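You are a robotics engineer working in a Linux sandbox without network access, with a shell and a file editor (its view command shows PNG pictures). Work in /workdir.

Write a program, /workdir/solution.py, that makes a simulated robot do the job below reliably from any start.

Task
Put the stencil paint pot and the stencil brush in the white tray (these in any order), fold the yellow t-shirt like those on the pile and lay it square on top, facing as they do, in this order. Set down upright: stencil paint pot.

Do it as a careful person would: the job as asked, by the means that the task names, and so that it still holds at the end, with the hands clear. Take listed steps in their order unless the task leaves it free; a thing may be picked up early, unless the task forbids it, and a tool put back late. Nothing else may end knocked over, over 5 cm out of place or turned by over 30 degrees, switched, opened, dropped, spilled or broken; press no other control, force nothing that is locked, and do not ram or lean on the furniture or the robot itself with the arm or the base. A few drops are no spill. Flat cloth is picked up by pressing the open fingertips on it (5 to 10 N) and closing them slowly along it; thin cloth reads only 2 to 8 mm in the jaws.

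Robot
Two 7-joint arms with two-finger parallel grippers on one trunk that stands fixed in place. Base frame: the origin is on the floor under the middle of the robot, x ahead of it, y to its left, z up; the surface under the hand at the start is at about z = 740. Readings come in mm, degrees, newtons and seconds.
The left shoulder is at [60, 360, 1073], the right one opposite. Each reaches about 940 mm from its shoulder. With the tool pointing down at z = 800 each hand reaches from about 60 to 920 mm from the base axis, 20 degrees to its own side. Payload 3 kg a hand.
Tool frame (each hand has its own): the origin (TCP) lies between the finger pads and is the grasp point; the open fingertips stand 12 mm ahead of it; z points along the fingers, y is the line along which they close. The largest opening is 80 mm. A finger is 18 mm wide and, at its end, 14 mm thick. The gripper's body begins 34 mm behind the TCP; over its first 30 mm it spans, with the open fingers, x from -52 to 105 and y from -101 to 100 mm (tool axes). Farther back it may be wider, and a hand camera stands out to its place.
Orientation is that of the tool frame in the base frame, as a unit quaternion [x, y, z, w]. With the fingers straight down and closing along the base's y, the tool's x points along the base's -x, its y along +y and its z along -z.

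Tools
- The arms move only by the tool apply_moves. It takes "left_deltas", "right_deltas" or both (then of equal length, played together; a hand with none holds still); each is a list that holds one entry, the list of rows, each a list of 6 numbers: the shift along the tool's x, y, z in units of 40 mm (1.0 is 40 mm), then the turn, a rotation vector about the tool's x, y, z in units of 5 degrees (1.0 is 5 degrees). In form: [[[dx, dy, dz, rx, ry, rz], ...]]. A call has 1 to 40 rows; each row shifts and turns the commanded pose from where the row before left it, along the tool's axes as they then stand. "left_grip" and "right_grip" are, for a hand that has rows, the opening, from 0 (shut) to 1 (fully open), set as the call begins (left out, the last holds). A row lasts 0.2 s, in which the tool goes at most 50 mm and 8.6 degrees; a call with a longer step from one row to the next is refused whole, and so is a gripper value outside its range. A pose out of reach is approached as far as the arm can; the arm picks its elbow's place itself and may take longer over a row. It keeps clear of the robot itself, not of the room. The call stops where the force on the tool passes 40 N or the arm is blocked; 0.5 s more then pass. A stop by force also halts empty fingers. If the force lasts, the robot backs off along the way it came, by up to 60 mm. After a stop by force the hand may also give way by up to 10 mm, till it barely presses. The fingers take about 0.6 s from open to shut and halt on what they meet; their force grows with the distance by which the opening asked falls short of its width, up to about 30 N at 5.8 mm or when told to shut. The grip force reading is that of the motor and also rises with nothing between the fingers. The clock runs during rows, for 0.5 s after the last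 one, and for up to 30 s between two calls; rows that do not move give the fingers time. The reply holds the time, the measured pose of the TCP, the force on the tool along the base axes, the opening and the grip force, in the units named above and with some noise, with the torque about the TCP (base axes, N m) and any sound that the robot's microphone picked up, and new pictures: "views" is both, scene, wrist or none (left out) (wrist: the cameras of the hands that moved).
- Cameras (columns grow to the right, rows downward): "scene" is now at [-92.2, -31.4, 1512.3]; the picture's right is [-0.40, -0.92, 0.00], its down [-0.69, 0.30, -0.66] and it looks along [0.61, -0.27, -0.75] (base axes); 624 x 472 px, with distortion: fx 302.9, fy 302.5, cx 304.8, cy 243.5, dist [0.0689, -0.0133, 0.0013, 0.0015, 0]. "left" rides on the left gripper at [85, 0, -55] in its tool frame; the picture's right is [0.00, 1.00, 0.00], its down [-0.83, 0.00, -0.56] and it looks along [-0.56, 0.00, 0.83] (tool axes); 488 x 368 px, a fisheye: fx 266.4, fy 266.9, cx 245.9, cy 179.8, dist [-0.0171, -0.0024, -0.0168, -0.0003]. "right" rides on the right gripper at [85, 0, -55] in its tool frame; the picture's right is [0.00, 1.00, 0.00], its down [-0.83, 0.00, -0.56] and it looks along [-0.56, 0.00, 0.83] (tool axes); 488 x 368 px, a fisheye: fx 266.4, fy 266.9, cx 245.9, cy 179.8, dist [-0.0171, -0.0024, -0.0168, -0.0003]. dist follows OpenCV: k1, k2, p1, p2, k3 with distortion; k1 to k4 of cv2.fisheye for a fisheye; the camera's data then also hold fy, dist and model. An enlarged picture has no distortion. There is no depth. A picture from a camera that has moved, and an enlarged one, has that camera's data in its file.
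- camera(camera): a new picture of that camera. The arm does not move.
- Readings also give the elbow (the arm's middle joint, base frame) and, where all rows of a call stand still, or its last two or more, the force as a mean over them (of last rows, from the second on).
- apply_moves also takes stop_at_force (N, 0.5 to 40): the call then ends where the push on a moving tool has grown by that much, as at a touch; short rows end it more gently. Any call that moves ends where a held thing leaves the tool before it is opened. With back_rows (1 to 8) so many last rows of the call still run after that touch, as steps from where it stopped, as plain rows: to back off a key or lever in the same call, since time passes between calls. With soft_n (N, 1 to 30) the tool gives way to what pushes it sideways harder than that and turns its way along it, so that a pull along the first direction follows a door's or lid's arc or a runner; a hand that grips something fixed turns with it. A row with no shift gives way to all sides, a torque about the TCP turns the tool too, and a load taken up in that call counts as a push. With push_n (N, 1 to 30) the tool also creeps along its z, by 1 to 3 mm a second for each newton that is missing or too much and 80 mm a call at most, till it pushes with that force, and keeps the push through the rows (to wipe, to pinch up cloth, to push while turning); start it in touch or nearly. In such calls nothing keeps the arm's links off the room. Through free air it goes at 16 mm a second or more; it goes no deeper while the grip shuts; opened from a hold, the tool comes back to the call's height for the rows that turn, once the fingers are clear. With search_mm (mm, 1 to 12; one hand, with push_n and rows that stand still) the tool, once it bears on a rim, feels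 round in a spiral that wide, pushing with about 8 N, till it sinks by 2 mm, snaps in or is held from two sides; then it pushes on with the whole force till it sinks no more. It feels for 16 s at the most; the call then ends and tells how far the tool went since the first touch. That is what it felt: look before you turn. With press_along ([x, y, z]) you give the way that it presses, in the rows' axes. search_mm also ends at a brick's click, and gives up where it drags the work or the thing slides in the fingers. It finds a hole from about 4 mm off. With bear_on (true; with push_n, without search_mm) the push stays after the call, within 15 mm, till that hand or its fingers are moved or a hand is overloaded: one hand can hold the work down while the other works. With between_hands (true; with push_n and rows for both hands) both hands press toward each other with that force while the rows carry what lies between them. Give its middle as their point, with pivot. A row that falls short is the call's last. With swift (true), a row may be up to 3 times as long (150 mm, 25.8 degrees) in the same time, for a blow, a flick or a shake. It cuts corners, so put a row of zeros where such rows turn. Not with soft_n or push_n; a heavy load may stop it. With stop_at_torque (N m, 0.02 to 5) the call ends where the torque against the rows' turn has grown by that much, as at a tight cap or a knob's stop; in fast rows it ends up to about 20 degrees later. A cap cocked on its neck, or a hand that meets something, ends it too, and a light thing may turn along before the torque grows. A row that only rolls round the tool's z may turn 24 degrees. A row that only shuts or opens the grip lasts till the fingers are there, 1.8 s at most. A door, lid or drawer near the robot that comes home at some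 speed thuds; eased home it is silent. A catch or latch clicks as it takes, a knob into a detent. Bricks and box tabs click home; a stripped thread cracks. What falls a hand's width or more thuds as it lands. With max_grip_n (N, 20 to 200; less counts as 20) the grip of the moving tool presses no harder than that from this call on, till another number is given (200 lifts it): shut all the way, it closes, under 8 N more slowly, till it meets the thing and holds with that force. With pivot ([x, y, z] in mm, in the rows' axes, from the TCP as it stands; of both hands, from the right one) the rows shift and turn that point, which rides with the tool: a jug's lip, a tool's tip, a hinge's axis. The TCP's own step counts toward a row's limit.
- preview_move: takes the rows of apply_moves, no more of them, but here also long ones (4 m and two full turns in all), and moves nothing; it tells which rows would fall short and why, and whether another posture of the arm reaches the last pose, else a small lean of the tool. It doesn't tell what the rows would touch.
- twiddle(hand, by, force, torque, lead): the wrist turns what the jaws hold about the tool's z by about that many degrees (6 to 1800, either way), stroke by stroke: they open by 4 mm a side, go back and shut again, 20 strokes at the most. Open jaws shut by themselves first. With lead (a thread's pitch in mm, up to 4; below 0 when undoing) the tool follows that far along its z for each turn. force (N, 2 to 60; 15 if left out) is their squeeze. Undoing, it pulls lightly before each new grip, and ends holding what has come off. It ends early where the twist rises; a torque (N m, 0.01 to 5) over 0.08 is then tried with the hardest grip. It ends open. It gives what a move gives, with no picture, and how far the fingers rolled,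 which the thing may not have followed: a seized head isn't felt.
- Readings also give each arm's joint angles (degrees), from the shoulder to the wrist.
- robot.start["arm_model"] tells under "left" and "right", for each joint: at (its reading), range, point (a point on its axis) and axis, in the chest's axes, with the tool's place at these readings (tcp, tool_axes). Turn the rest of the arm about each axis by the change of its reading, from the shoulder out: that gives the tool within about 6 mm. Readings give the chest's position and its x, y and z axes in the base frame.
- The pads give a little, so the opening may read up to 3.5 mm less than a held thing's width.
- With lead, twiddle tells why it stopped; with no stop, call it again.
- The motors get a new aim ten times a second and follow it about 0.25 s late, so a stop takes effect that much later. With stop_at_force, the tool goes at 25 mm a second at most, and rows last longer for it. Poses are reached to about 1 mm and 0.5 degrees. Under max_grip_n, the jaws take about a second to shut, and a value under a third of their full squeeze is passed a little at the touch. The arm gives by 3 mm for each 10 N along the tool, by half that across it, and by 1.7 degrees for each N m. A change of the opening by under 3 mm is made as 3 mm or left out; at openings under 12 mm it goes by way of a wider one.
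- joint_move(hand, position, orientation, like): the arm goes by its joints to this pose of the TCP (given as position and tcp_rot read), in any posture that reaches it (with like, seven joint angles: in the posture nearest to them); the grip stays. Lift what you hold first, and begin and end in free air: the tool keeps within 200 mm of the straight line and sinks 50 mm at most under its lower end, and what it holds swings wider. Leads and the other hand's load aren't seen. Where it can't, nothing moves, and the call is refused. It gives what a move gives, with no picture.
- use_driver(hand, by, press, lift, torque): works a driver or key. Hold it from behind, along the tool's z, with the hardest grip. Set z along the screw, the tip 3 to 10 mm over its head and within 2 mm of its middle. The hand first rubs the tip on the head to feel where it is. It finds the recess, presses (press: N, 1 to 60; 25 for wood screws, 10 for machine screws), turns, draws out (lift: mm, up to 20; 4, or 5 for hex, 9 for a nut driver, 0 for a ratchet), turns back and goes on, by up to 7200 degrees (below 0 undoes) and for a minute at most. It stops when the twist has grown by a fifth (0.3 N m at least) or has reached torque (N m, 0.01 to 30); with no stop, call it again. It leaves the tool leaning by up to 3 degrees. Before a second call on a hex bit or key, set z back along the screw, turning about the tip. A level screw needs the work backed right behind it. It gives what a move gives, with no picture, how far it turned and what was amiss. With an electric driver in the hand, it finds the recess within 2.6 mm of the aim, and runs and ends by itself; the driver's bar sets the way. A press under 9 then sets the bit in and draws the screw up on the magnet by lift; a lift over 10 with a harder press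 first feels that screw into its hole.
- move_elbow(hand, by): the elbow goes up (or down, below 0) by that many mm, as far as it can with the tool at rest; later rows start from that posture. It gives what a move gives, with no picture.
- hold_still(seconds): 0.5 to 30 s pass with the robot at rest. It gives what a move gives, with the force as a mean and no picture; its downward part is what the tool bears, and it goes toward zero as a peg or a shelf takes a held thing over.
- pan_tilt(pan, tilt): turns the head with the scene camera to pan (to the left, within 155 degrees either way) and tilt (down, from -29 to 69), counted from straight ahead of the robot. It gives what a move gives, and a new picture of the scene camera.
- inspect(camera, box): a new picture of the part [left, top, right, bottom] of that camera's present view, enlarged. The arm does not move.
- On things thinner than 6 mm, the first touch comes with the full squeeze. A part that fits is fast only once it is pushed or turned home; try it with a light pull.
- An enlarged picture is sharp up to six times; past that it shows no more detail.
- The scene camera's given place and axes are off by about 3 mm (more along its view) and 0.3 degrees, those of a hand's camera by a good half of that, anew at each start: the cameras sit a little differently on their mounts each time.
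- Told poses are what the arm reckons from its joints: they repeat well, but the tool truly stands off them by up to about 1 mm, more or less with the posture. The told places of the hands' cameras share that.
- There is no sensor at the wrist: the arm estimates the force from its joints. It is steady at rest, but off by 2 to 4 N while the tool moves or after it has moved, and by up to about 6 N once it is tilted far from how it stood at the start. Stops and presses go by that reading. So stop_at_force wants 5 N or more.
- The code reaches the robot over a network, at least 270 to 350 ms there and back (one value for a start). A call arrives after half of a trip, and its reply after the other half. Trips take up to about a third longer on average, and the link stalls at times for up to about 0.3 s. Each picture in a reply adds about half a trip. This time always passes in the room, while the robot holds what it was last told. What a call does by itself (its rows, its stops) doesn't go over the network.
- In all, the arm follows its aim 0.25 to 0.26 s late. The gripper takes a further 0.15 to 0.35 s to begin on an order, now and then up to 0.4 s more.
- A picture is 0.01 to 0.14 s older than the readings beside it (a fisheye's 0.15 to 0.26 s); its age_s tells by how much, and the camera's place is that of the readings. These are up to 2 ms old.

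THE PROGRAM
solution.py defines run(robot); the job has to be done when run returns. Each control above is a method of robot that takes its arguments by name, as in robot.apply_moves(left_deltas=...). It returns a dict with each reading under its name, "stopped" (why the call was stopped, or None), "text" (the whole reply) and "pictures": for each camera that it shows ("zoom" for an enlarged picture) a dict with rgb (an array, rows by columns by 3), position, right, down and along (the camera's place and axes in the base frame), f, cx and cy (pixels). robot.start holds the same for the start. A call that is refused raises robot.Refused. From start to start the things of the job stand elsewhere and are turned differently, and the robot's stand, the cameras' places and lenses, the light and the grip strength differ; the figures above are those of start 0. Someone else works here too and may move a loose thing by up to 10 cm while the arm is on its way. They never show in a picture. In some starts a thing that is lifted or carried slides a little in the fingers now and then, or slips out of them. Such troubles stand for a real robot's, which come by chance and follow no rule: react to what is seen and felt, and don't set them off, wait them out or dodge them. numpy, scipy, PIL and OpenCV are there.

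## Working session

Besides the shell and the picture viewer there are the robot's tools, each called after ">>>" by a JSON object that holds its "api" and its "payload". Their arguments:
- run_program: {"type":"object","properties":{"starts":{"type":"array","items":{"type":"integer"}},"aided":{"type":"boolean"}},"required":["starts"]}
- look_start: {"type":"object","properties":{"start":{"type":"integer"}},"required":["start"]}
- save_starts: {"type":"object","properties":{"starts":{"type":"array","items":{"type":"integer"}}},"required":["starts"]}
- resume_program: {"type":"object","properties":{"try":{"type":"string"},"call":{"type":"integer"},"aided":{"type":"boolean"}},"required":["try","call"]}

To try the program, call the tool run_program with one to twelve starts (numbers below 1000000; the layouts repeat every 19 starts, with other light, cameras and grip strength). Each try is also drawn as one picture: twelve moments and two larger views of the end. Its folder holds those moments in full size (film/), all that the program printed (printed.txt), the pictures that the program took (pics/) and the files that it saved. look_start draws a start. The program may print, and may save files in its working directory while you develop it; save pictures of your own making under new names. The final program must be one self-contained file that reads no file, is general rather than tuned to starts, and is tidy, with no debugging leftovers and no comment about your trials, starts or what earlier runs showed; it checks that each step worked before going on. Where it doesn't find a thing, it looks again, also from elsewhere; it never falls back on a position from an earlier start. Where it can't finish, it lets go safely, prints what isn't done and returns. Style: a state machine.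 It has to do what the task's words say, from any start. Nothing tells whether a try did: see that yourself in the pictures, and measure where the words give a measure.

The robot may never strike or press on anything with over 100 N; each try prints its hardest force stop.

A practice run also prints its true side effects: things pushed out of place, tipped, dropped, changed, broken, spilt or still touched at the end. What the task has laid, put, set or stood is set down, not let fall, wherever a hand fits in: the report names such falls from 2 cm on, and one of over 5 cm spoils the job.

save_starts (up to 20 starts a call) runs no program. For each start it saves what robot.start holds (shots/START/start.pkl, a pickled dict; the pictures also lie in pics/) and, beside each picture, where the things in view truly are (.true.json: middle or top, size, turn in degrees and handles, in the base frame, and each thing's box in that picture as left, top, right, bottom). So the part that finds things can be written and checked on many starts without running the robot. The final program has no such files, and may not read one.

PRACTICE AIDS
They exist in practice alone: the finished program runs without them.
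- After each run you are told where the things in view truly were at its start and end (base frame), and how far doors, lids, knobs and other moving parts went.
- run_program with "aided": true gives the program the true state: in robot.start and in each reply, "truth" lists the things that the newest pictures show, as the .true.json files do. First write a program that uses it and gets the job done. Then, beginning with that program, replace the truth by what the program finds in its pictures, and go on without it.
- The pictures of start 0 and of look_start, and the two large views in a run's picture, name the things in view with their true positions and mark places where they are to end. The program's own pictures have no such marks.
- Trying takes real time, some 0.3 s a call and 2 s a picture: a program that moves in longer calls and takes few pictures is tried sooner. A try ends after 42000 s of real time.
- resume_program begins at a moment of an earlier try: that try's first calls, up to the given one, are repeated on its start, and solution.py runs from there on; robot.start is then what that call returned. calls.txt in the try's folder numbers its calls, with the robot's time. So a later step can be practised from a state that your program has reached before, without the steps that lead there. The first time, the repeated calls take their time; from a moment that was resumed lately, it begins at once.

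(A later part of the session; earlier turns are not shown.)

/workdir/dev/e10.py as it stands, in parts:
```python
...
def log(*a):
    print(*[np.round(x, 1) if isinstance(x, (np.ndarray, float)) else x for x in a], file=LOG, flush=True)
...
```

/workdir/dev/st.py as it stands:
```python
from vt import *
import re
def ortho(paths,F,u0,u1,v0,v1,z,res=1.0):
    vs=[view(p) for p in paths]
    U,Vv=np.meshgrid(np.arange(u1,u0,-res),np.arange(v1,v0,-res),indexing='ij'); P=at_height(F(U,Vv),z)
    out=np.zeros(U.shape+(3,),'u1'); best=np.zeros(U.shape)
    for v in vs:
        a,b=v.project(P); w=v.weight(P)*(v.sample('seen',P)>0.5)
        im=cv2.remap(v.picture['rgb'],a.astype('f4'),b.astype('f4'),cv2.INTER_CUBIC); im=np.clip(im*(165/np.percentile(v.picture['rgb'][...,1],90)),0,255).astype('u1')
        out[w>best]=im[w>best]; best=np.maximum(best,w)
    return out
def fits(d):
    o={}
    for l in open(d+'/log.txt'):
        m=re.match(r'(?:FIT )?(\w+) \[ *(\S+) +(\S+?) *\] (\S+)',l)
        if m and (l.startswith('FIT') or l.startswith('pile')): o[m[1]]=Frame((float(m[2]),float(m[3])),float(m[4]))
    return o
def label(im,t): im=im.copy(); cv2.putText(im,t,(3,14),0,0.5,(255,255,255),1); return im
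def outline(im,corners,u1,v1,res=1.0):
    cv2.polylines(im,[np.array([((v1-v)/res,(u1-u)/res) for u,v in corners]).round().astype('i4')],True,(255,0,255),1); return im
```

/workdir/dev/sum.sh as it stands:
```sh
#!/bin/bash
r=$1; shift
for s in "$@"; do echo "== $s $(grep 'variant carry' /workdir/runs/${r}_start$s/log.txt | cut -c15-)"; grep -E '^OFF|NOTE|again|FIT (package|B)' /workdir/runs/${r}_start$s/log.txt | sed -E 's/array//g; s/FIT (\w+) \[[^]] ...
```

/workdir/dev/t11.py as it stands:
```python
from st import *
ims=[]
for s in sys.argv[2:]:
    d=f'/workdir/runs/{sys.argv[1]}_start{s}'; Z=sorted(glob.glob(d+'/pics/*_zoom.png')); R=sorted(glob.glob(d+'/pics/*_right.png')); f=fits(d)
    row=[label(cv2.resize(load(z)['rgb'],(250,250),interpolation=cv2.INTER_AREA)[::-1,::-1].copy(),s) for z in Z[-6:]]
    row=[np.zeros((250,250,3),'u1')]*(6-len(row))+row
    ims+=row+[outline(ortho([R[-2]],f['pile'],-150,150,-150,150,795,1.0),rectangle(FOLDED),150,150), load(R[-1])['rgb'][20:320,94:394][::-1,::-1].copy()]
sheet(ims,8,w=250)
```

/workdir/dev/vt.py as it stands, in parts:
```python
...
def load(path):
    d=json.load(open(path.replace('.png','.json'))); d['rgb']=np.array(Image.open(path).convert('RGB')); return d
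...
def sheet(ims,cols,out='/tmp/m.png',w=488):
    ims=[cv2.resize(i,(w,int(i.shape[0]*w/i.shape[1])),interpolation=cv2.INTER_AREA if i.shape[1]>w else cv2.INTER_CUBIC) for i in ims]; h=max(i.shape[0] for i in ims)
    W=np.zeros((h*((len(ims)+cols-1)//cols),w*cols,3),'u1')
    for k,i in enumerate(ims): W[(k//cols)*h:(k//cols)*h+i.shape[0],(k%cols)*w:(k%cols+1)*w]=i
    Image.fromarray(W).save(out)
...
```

View /tmp/m.png

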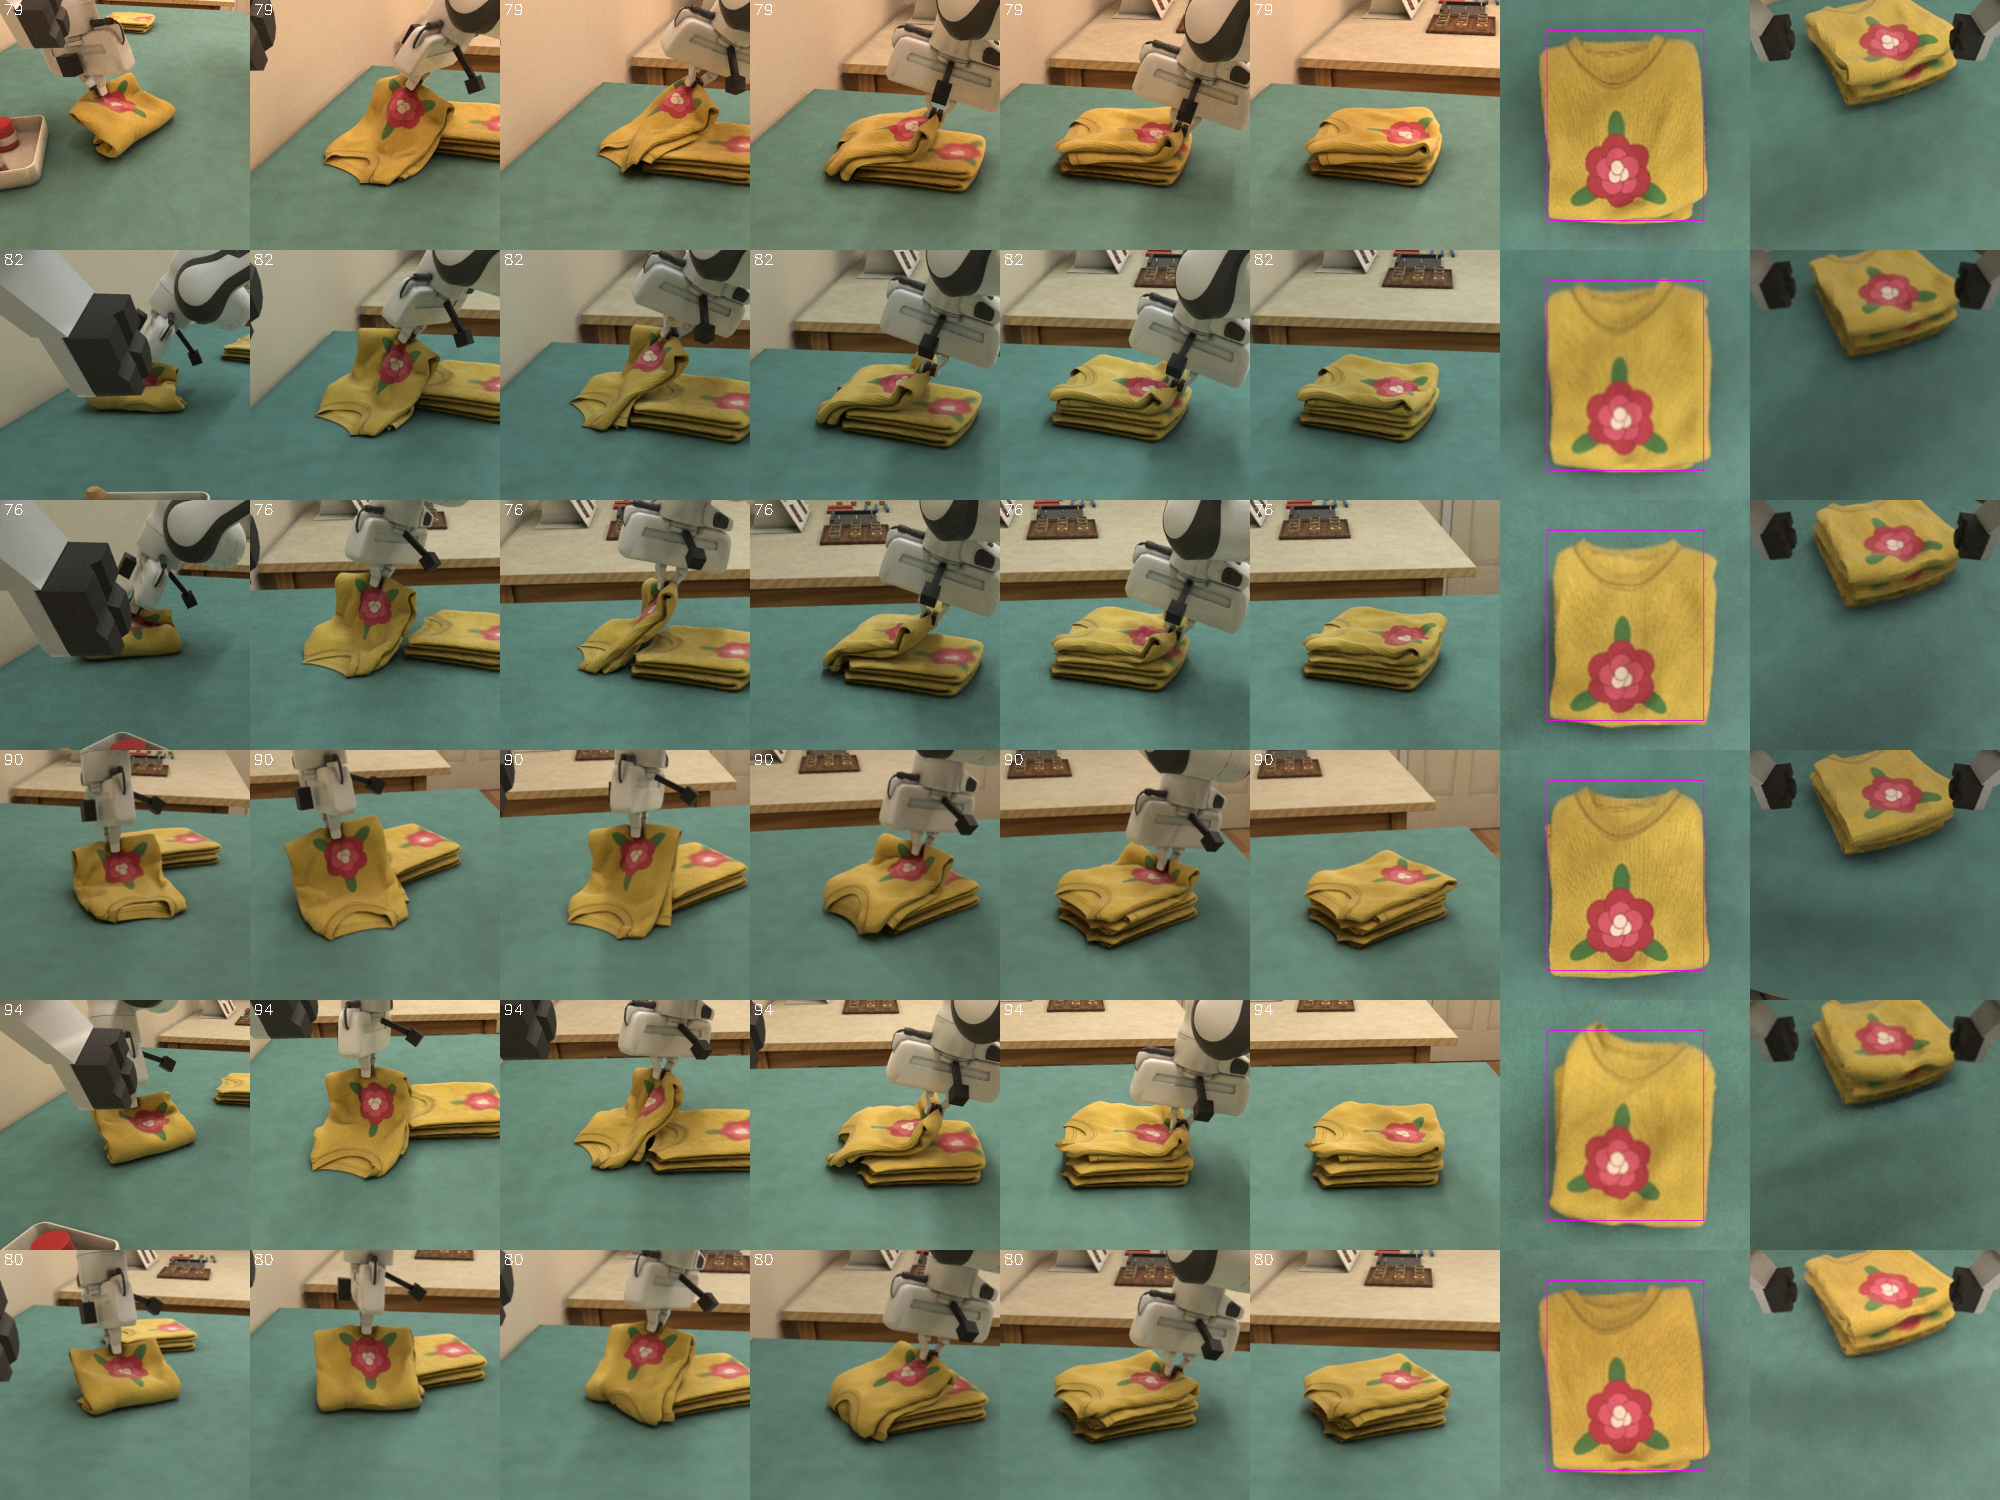

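```bash
cd /workdir/dev
python3 t11.py 015 77 84 91 78 87 81; python3 -c "
from PIL import Image; i=Image.open('/tmp/m.png'); i.resize((1500,1125),Image.LANCZOS).save('/tmp/m.png')"
```

```text
(no output)
```

View /tmp/m.png

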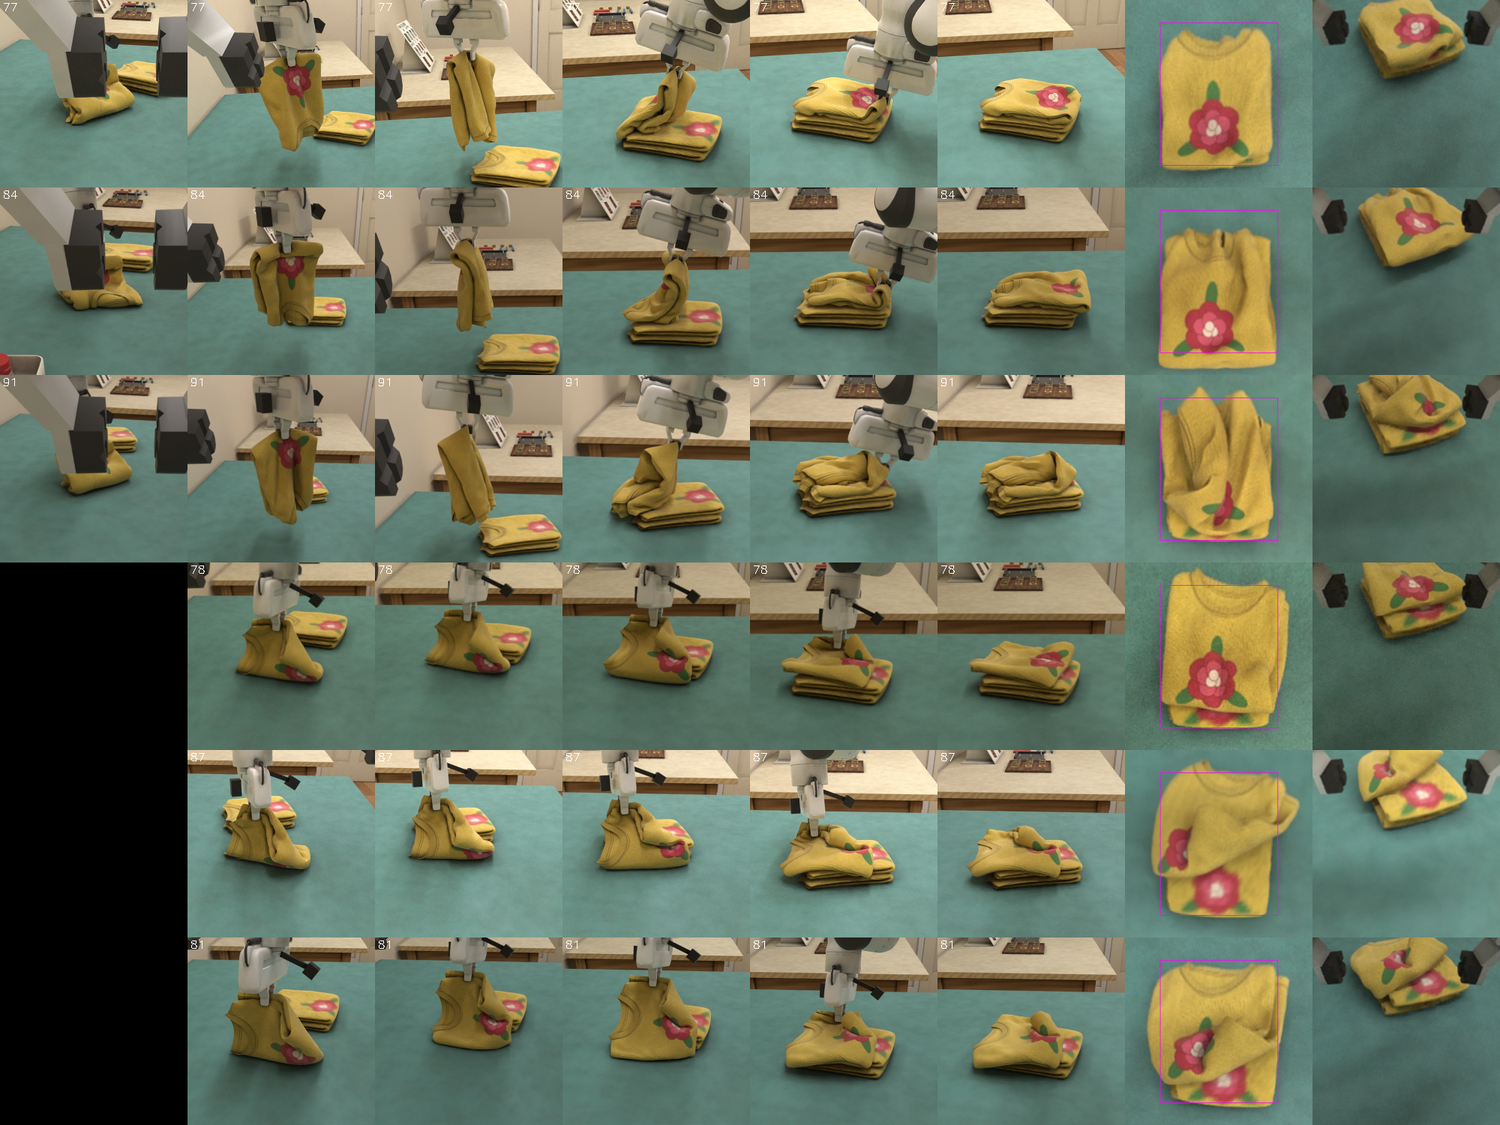

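```bash
cd /workdir/dev; python3 - <<'EOF'
from st import *
ims=[]
for s in (44,50,52,38,41,56,51,43,53,54):
    d=f'/workdir/runs/013_start{s}'; Z=sorted(glob.glob(d+'/pics/*_zoom.png')); T=open(d+'/log.txt').read(); m=re.search(r'variant carry \w \d+ (\d+) \d+ (\d+) back (\d+) turn (\d+)',T)
    ims.append(label(cv2.resize(load(Z[0])['rgb'],(200,200),interpolation=cv2.INTER_AREA)[::-1,::-1].copy(),f'{s} h{m[1]} b{m[3]} t{m[4]}'))
for s in (44,50,52,38,41,56,51,43,53,54):
    d=f'/workdir/runs/013_start{s}'; Z=sorted(glob.glob(d+'/pics/*_zoom.png'))
    ims.append(cv2.resize(load(Z[1])['rgb'],(200,200),interpolation=cv2.INTER_AREA)[::-1,::-1].copy())
for s in (79,82,76,90,94,80,77,84,91):
    d=f'/workdir/runs/015_start{s}'; Z=sorted(glob.glob(d+'/pics/*_zoom.png')); n=int(Z[0].split('/')[-1][:3])
    ims.append(label(cv2.resize(load(d+f'/pics/{n-2:03d}_right.png')['rgb'],(200,150),interpolation=cv2.INTER_AREA),str(s)))
sheet(ims,10,w=200)
EOF
cd ..; for r in 015_start90 015_start94 013_start38 011_start37; do echo == $r; grep -E '^(above|put)|NOTE' runs/$r/log.txt | cut -c1-170 | head -12; grep -v 'apply_moves$' runs/$r/calls.txt | head -8 | cut -c1-200; done
```

```text
== 015_start90
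above t 10.4 wall 21 None | l [486.  -1. 899.   0.  -0.   0.] F0.2 gap 69.9 q [22. 17. 18. -8. 39.] | r [ 569. -480. 1100.    0.   -0.   -0.] F-0.1 gap 45.0 q [ -2.  -5. 
put t 19.2 wall 37 None | l [613. 179. 930.   0.   0.  -0.] F-0.5 gap 55.3 q [ 7. 16. 11. -4. 44.] | r [ 570. -480. 1100.    0.   -0.   -0.] F-0.8 gap 45.0 q [ -2.  -5. -
above t 21.1 wall 41 None | l [580.  42. 900.   0.  -0.   0.] F-0.3 gap 70.3 q [19. 24. 14. -8. 43.] | r [ 570. -480. 1100.    0.   -0.   -0.] F-0.8 gap 45.0 q [ -2.  -5.
put t 31.0 wall 57 None | l [712. 317. 929.   0.   0.  -0.] F0.2 gap 54.7 q [-2. 27.  6. -4. 50.] | r [ 570. -479. 1100.    0.   -0.   -0.] F-1.8 gap 45.0 q [ -2.  -5. -1
above t 33.5 wall 62 None | l [579.  41. 901.  -0.   0.   0.] F0.7 gap 69.7 q [20. 23. 12. -8. 43.] | r [ 570. -479. 1100.    0.   -0.   -0.] F-1.1 gap 45.0 q [ -2.  -5. 
put t 43.4 wall 78 None | l [711. 317. 930.  -0.   0.  -0.] F0.2 gap 55.5 q [-2. 27.  7. -4. 50.] | r [ 570. -480. 1100.    0.   -0.   -0.] F-1.4 gap 45.0 q [ -2.  -5. -1
above t 46.4 wall 84 None | l [638. -24. 900.  35.   0.   0.] F0.6 gap 70.5 q [29. 36.  6. -5. 52.] | r [ 570. -480. 1100.    0.   -0.   -0.] F-0.6 gap 45.0 q [ -2.  -5. 
put t 56.5 wall 107 None | l [653. 276. 930.  35.   0.  -0.] F-0.5 gap 54.5 q [ 6. 18.  2. -1. 46.] | r [ 570. -480. 1100.    0.   -0.   -0.] F-1.4 gap 45.0 q [ -2.  -5. 
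1 1.2 s pan_tilt
59 147.5 s joint_move
60 149.9 s joint_move
71 176.2 s camera
72 176.7 s inspect
75 181.3 s camera
76 181.7 s inspect
78 184.5 s camera
== 015_start94
above t 10.1 wall 19 None | l [494.  77. 900.   0.   0.   0.] F-1.9 gap 70.0 q [19. 10. 14. -4. 36.] | r [ 570. -479. 1100.   -0.   -0.   -0.] F0.4 gap 45.1 q [-4. -5. -9
put t 20.9 wall 39 None | l [783. 243. 930.   0.  -0.  -0.] F-0.7 gap 54.9 q [ 5. 42.  6. -4. 60.] | r [ 570. -479. 1100.   -0.   -0.   -0.] F0.9 gap 45.1 q [-4. -5. -9. 
above t 22.9 wall 43 None | l [784. 242. 900.   0.  -0.  -0.] F0.4 gap 70.0 q [ 5. 44.  6. -4. 58.] | r [ 570. -479. 1100.   -0.   -0.   -0.] F1.5 gap 45.1 q [-4. -5. -9.
put t 31.8 wall 60 None | l [782. 241. 930.   0.  -0.  -0.] F0.2 gap 54.9 q [ 6. 41.  5. -4. 60.] | r [ 570. -479. 1100.   -0.   -0.   -0.] F0.7 gap 45.1 q [-4. -5. -9. -
above t 35.0 wall 65 None | l [571. 301. 900.  77.   1.   0.] F1.2 gap 70.0 q [14. 10. -8.  2. 35.] | r [ 570. -480. 1100.   -0.   -0.   -0.] F1.1 gap 45.1 q [-4. -5. -9.
put t 46.7 wall 89 None | l [767. 172. 930.  77.  -0.  -0.] F-1.1 gap 54.9 q [18. 41. -4.  3. 60.] | r [ 570. -479. 1100.   -0.   -0.   -0.] F0.3 gap 45.1 q [-4. -5. -9. 
1 1.3 s pan_tilt
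53 138.3 s joint_move
54 140.7 s joint_move
65 167.3 s camera
66 167.8 s inspect
69 174.9 s camera
70 175.5 s inspect
72 178.6 s camera
== 013_start38
above t 13.0 wall 34 None | l [ 429. -155.  900.    0.   -0.    0.] F2.0 gap 70.0 q56 [-9.5, 46.0] | r [ 571. -481. 1100.   -0.    0.    0.] F0.6 gap 45.0 q56 [-0.5, 64.8
put t 23.7 wall 63 None | l [773.  67. 930.   0.  -0.  -0.] F0.8 gap 55.2 q56 [-5.8, 67.4] | r [ 571. -481. 1100.   -0.    0.    0.] F-0.6 gap 45.0 q56 [-0.5, 64.9]
above t 25.6 wall 68 None | l [771.  68. 900.   0.   0.   0.] F1.5 gap 70.2 q56 [-6.3, 64.0] | r [ 571. -481. 1100.   -0.    0.    0.] F-0.6 gap 45.0 q56 [-0.5, 64.9]
put t 34.6 wall 91 None | l [773.  67. 930.   0.  -0.  -0.] F1.1 gap 55.2 q56 [-5.2, 67.6] | r [ 571. -481. 1100.   -0.    0.    0.] F-0.6 gap 45.0 q56 [-0.5, 64.9]
above t 37.4 wall 98 None | l [577.  28. 900.  63.   0.  -0.] F1.3 gap 70.2 q56 [1.5, 43.3] | r [ 571. -481. 1100.   -0.    0.    0.] F0.2 gap 45.0 q56 [-0.5, 64.9]
put t 47.1 wall 119 None | l [740.   3. 930.  63.  -0.  -0.] F0.8 gap 54.9 q56 [2.9, 66.6] | r [ 571. -481. 1100.   -0.    0.    0.] F0.1 gap 45.0 q56 [-0.5, 64.9]
1 1.3 s pan_tilt
51 142.4 s camera
52 143.0 s inspect
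54 146.5 s camera
55 147.1 s inspect
58 155.0 s camera
59 155.6 s inspect
61 158.9 s camera
== 011_start37
above t 7.5 wall 22 None | l [494.  77. 900.  -0.   0.   0.] F0.8 gap 70.0 q56 [-5.5, 36.0] | r [ 570. -479. 1100.    0.    0.    0.] F-1.1 gap 45.0 q56 [-1.2, 64.9]
put t 18.3 wall 52 None | l [782. 243. 930.  -0.  -0.  -0.] F3.0 gap 55.2 q56 [-5.8, 60.5] | r [ 570. -479. 1100.    0.    0.    0.] F0.8 gap 45.0 q56 [-1.1, 64.9]
above t 20.1 wall 58 None | l [782. 242. 900.   0.   0.   0.] F1.2 gap 70.2 q56 [-6.1, 57.1] | r [ 570. -479. 1100.    0.    0.    0.] F0.9 gap 45.0 q56 [-1.1, 64.9]
put t 28.6 wall 79 None | l [782. 242. 930.  -0.   0.   0.] F0.2 gap 54.8 q56 [-5.4, 59.8] | r [ 570. -479. 1100.    0.    0.    0.] F0.5 gap 45.0 q56 [-1.1, 64.9]
above t 31.7 wall 87 None | l [571. 300. 901.  77.   0.   0.] F2.0 gap 69.6 q56 [1.5, 35.8] | r [ 570. -479. 1100.   -0.    0.    0.] F-0.2 gap 45.0 q56 [-1.1, 64.9]
put t 41.6 wall 113 None | l [766. 172. 929.  77.   0.   0.] F-0.1 gap 54.8 q56 [1.9, 59.8] | r [ 570. -479. 1100.    0.    0.    0.] F0.4 gap 45.0 q56 [-1.1, 64.9]
1 1.3 s pan_tiltTraceback (most recent call last):
  File "<stdin>", line 11, in <module>
  File "/workdir/dev/vt.py", line 6, in load
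    d=json.load(open(path.replace('.png','.json'))); d['rgb']=np.array(Image.open(path).convert('RGB')); return d
                ~~~~^^^^^^^^^^^^^^^^^^^^^^^^^^^^^^
FileNotFoundError: [Errno 2] No such file or directory: '/workdir/runs/015_start79/pics/074_right.json'
```

View /tmp/m.png

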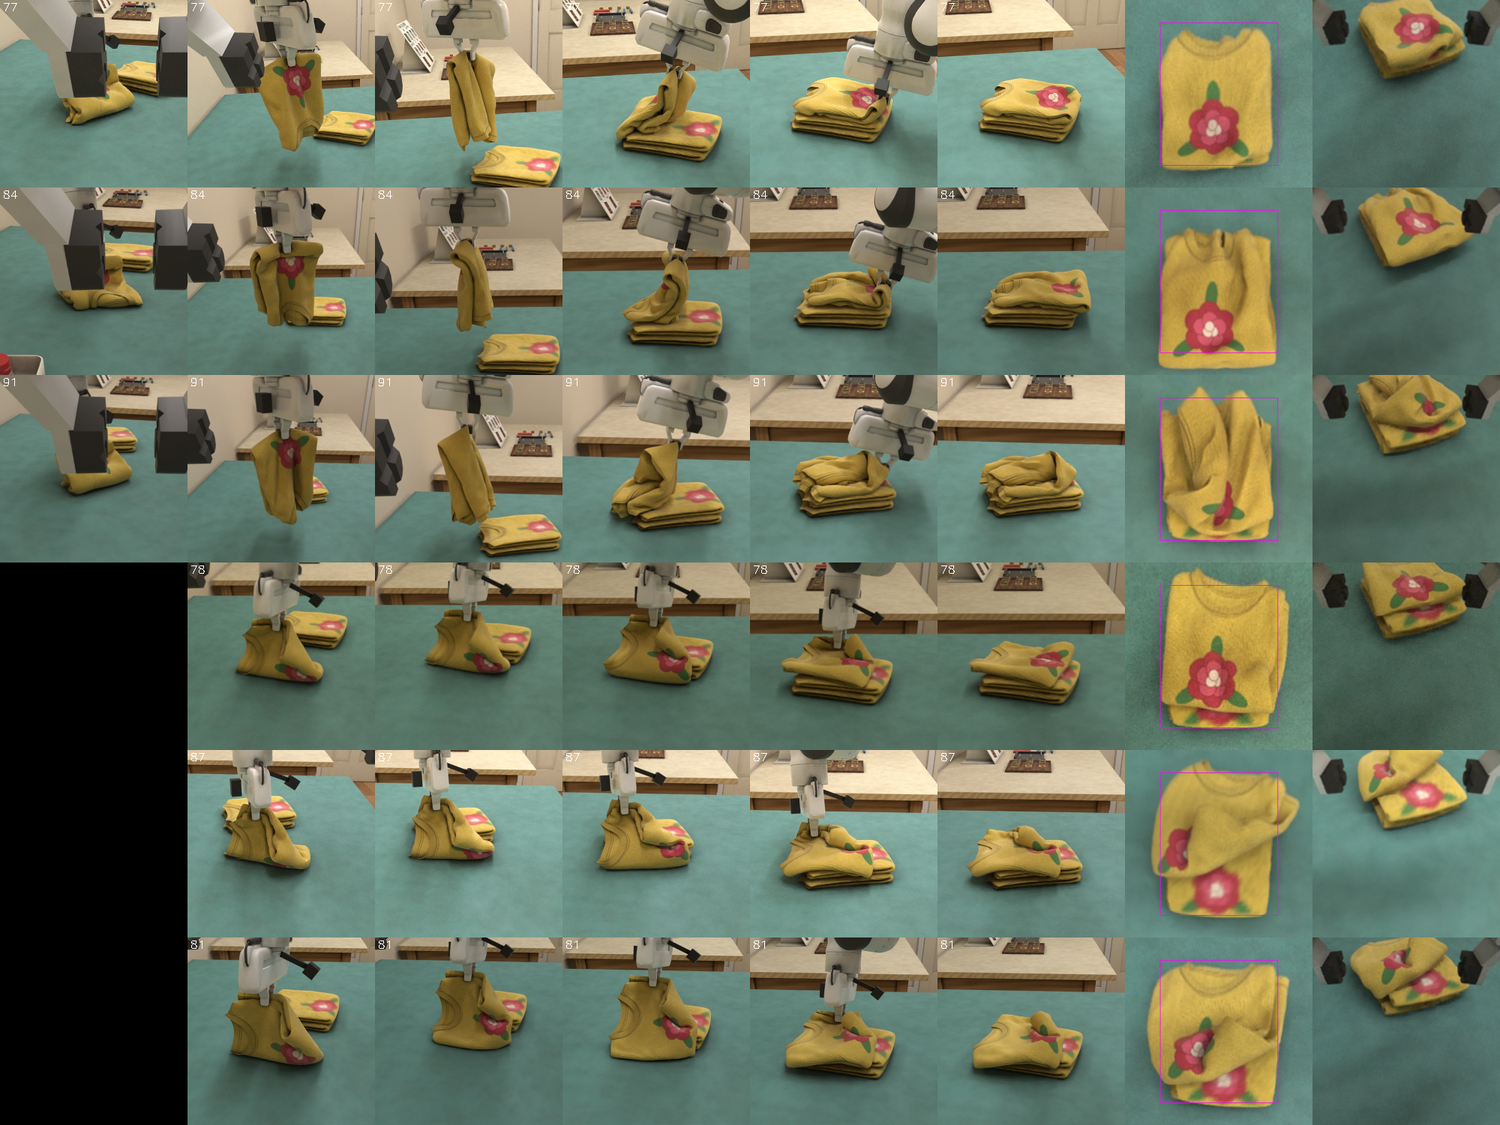

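```bash
cd /workdir; ls; ls dev runs; wc -l dev/*.py
```

```text
dev
pics
runs
shots
solution.py
start0
tab.py
dev:
e1.py
e10.py
e2.py
e3.py
e4.py
e5.py
e6.py
e7.py
e8.py
e9.py
kin.py
lay.py
lib0.py
lib1.py
mk.sh
mock.py
mont.py
oview.py
p0_head.py
p1_arms.py
p2_see.py
p3_find.py
p4_fold.py
plan0.py
reach.py
st.py
sum.sh
t1.py
t10.py
t11.py
t2.py
t3.py
t4.py
t5.py
t6.py
t7.py
t8.py
t9.py
tow0.py
vis0.py
vt.py

runs:
002_start1
003_start18
004_start18
005_start18
005_start4
005_start5
006_start18
007_start19
007_start20
007_start21
007_start22
007_start23
007_start24
007_start25
007_start26
007_start27
007_start28
007_start29
007_start30
008_start0
008_start1
008_start2
008_start3
009_start0
009_start1
009_start2
010_start19
010_start20
010_start21
010_start22
010_start24
010_start25
010_start26
010_start27
010_start29
010_start30
010_start35
010_start37
011_start19
011_start20
011_start21
011_start22
011_start24
011_start25
011_start26
011_start27
011_start29
011_start30
011_start35
011_start37
012_start38
012_start41
012_start42
012_start43
012_start44
012_start47
012_start50
012_start51
012_start52
012_start53
012_start54
012_start55
013_start38
013_start41
013_start43
013_start44
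013_start47
013_start50
013_start51
013_start52
013_start53
013_start54
013_start55
013_start56
014_start57
014_start58
014_start60
014_start61
014_start63
014_start64
014_start66
014_start67
014_start69
014_start70
014_start71
014_start75
015_start76
015_start77
015_start78
015_start79
015_start80
015_start81
015_start82
015_start84
015_start87
015_start90
015_start91
015_start94
    21 dev/e1.py
   219 dev/e10.py
    37 dev/e2.py
    33 dev/e3.py
    38 dev/e4.py
    14 dev/e5.py
   121 dev/e6.py
   136 dev/e7.py
   165 dev/e8.py
   195 dev/e9.py
    29 dev/kin.py
    18 dev/lay.py
    69 dev/lib0.py
   101 dev/lib1.py
    96 dev/mock.py
    11 dev/mont.py
    16 dev/oview.py
   105 dev/p0_head.py
   147 dev/p1_arms.py
   142 dev/p2_see.py
    41 dev/p3_find.py
    69 dev/p4_fold.py
    28 dev/plan0.py
    16 dev/reach.py
    20 dev/st.py
    18 dev/t1.py
    14 dev/t10.py
     8 dev/t11.py
    11 dev/t2.py
    17 dev/t3.py
    14 dev/t4.py
    11 dev/t5.py
     8 dev/t6.py
     9 dev/t7.py
     7 dev/t8.py
     9 dev/t9.py
    29 dev/tow0.py
    22 dev/vis0.py
    24 dev/vt.py
  2088 total
```

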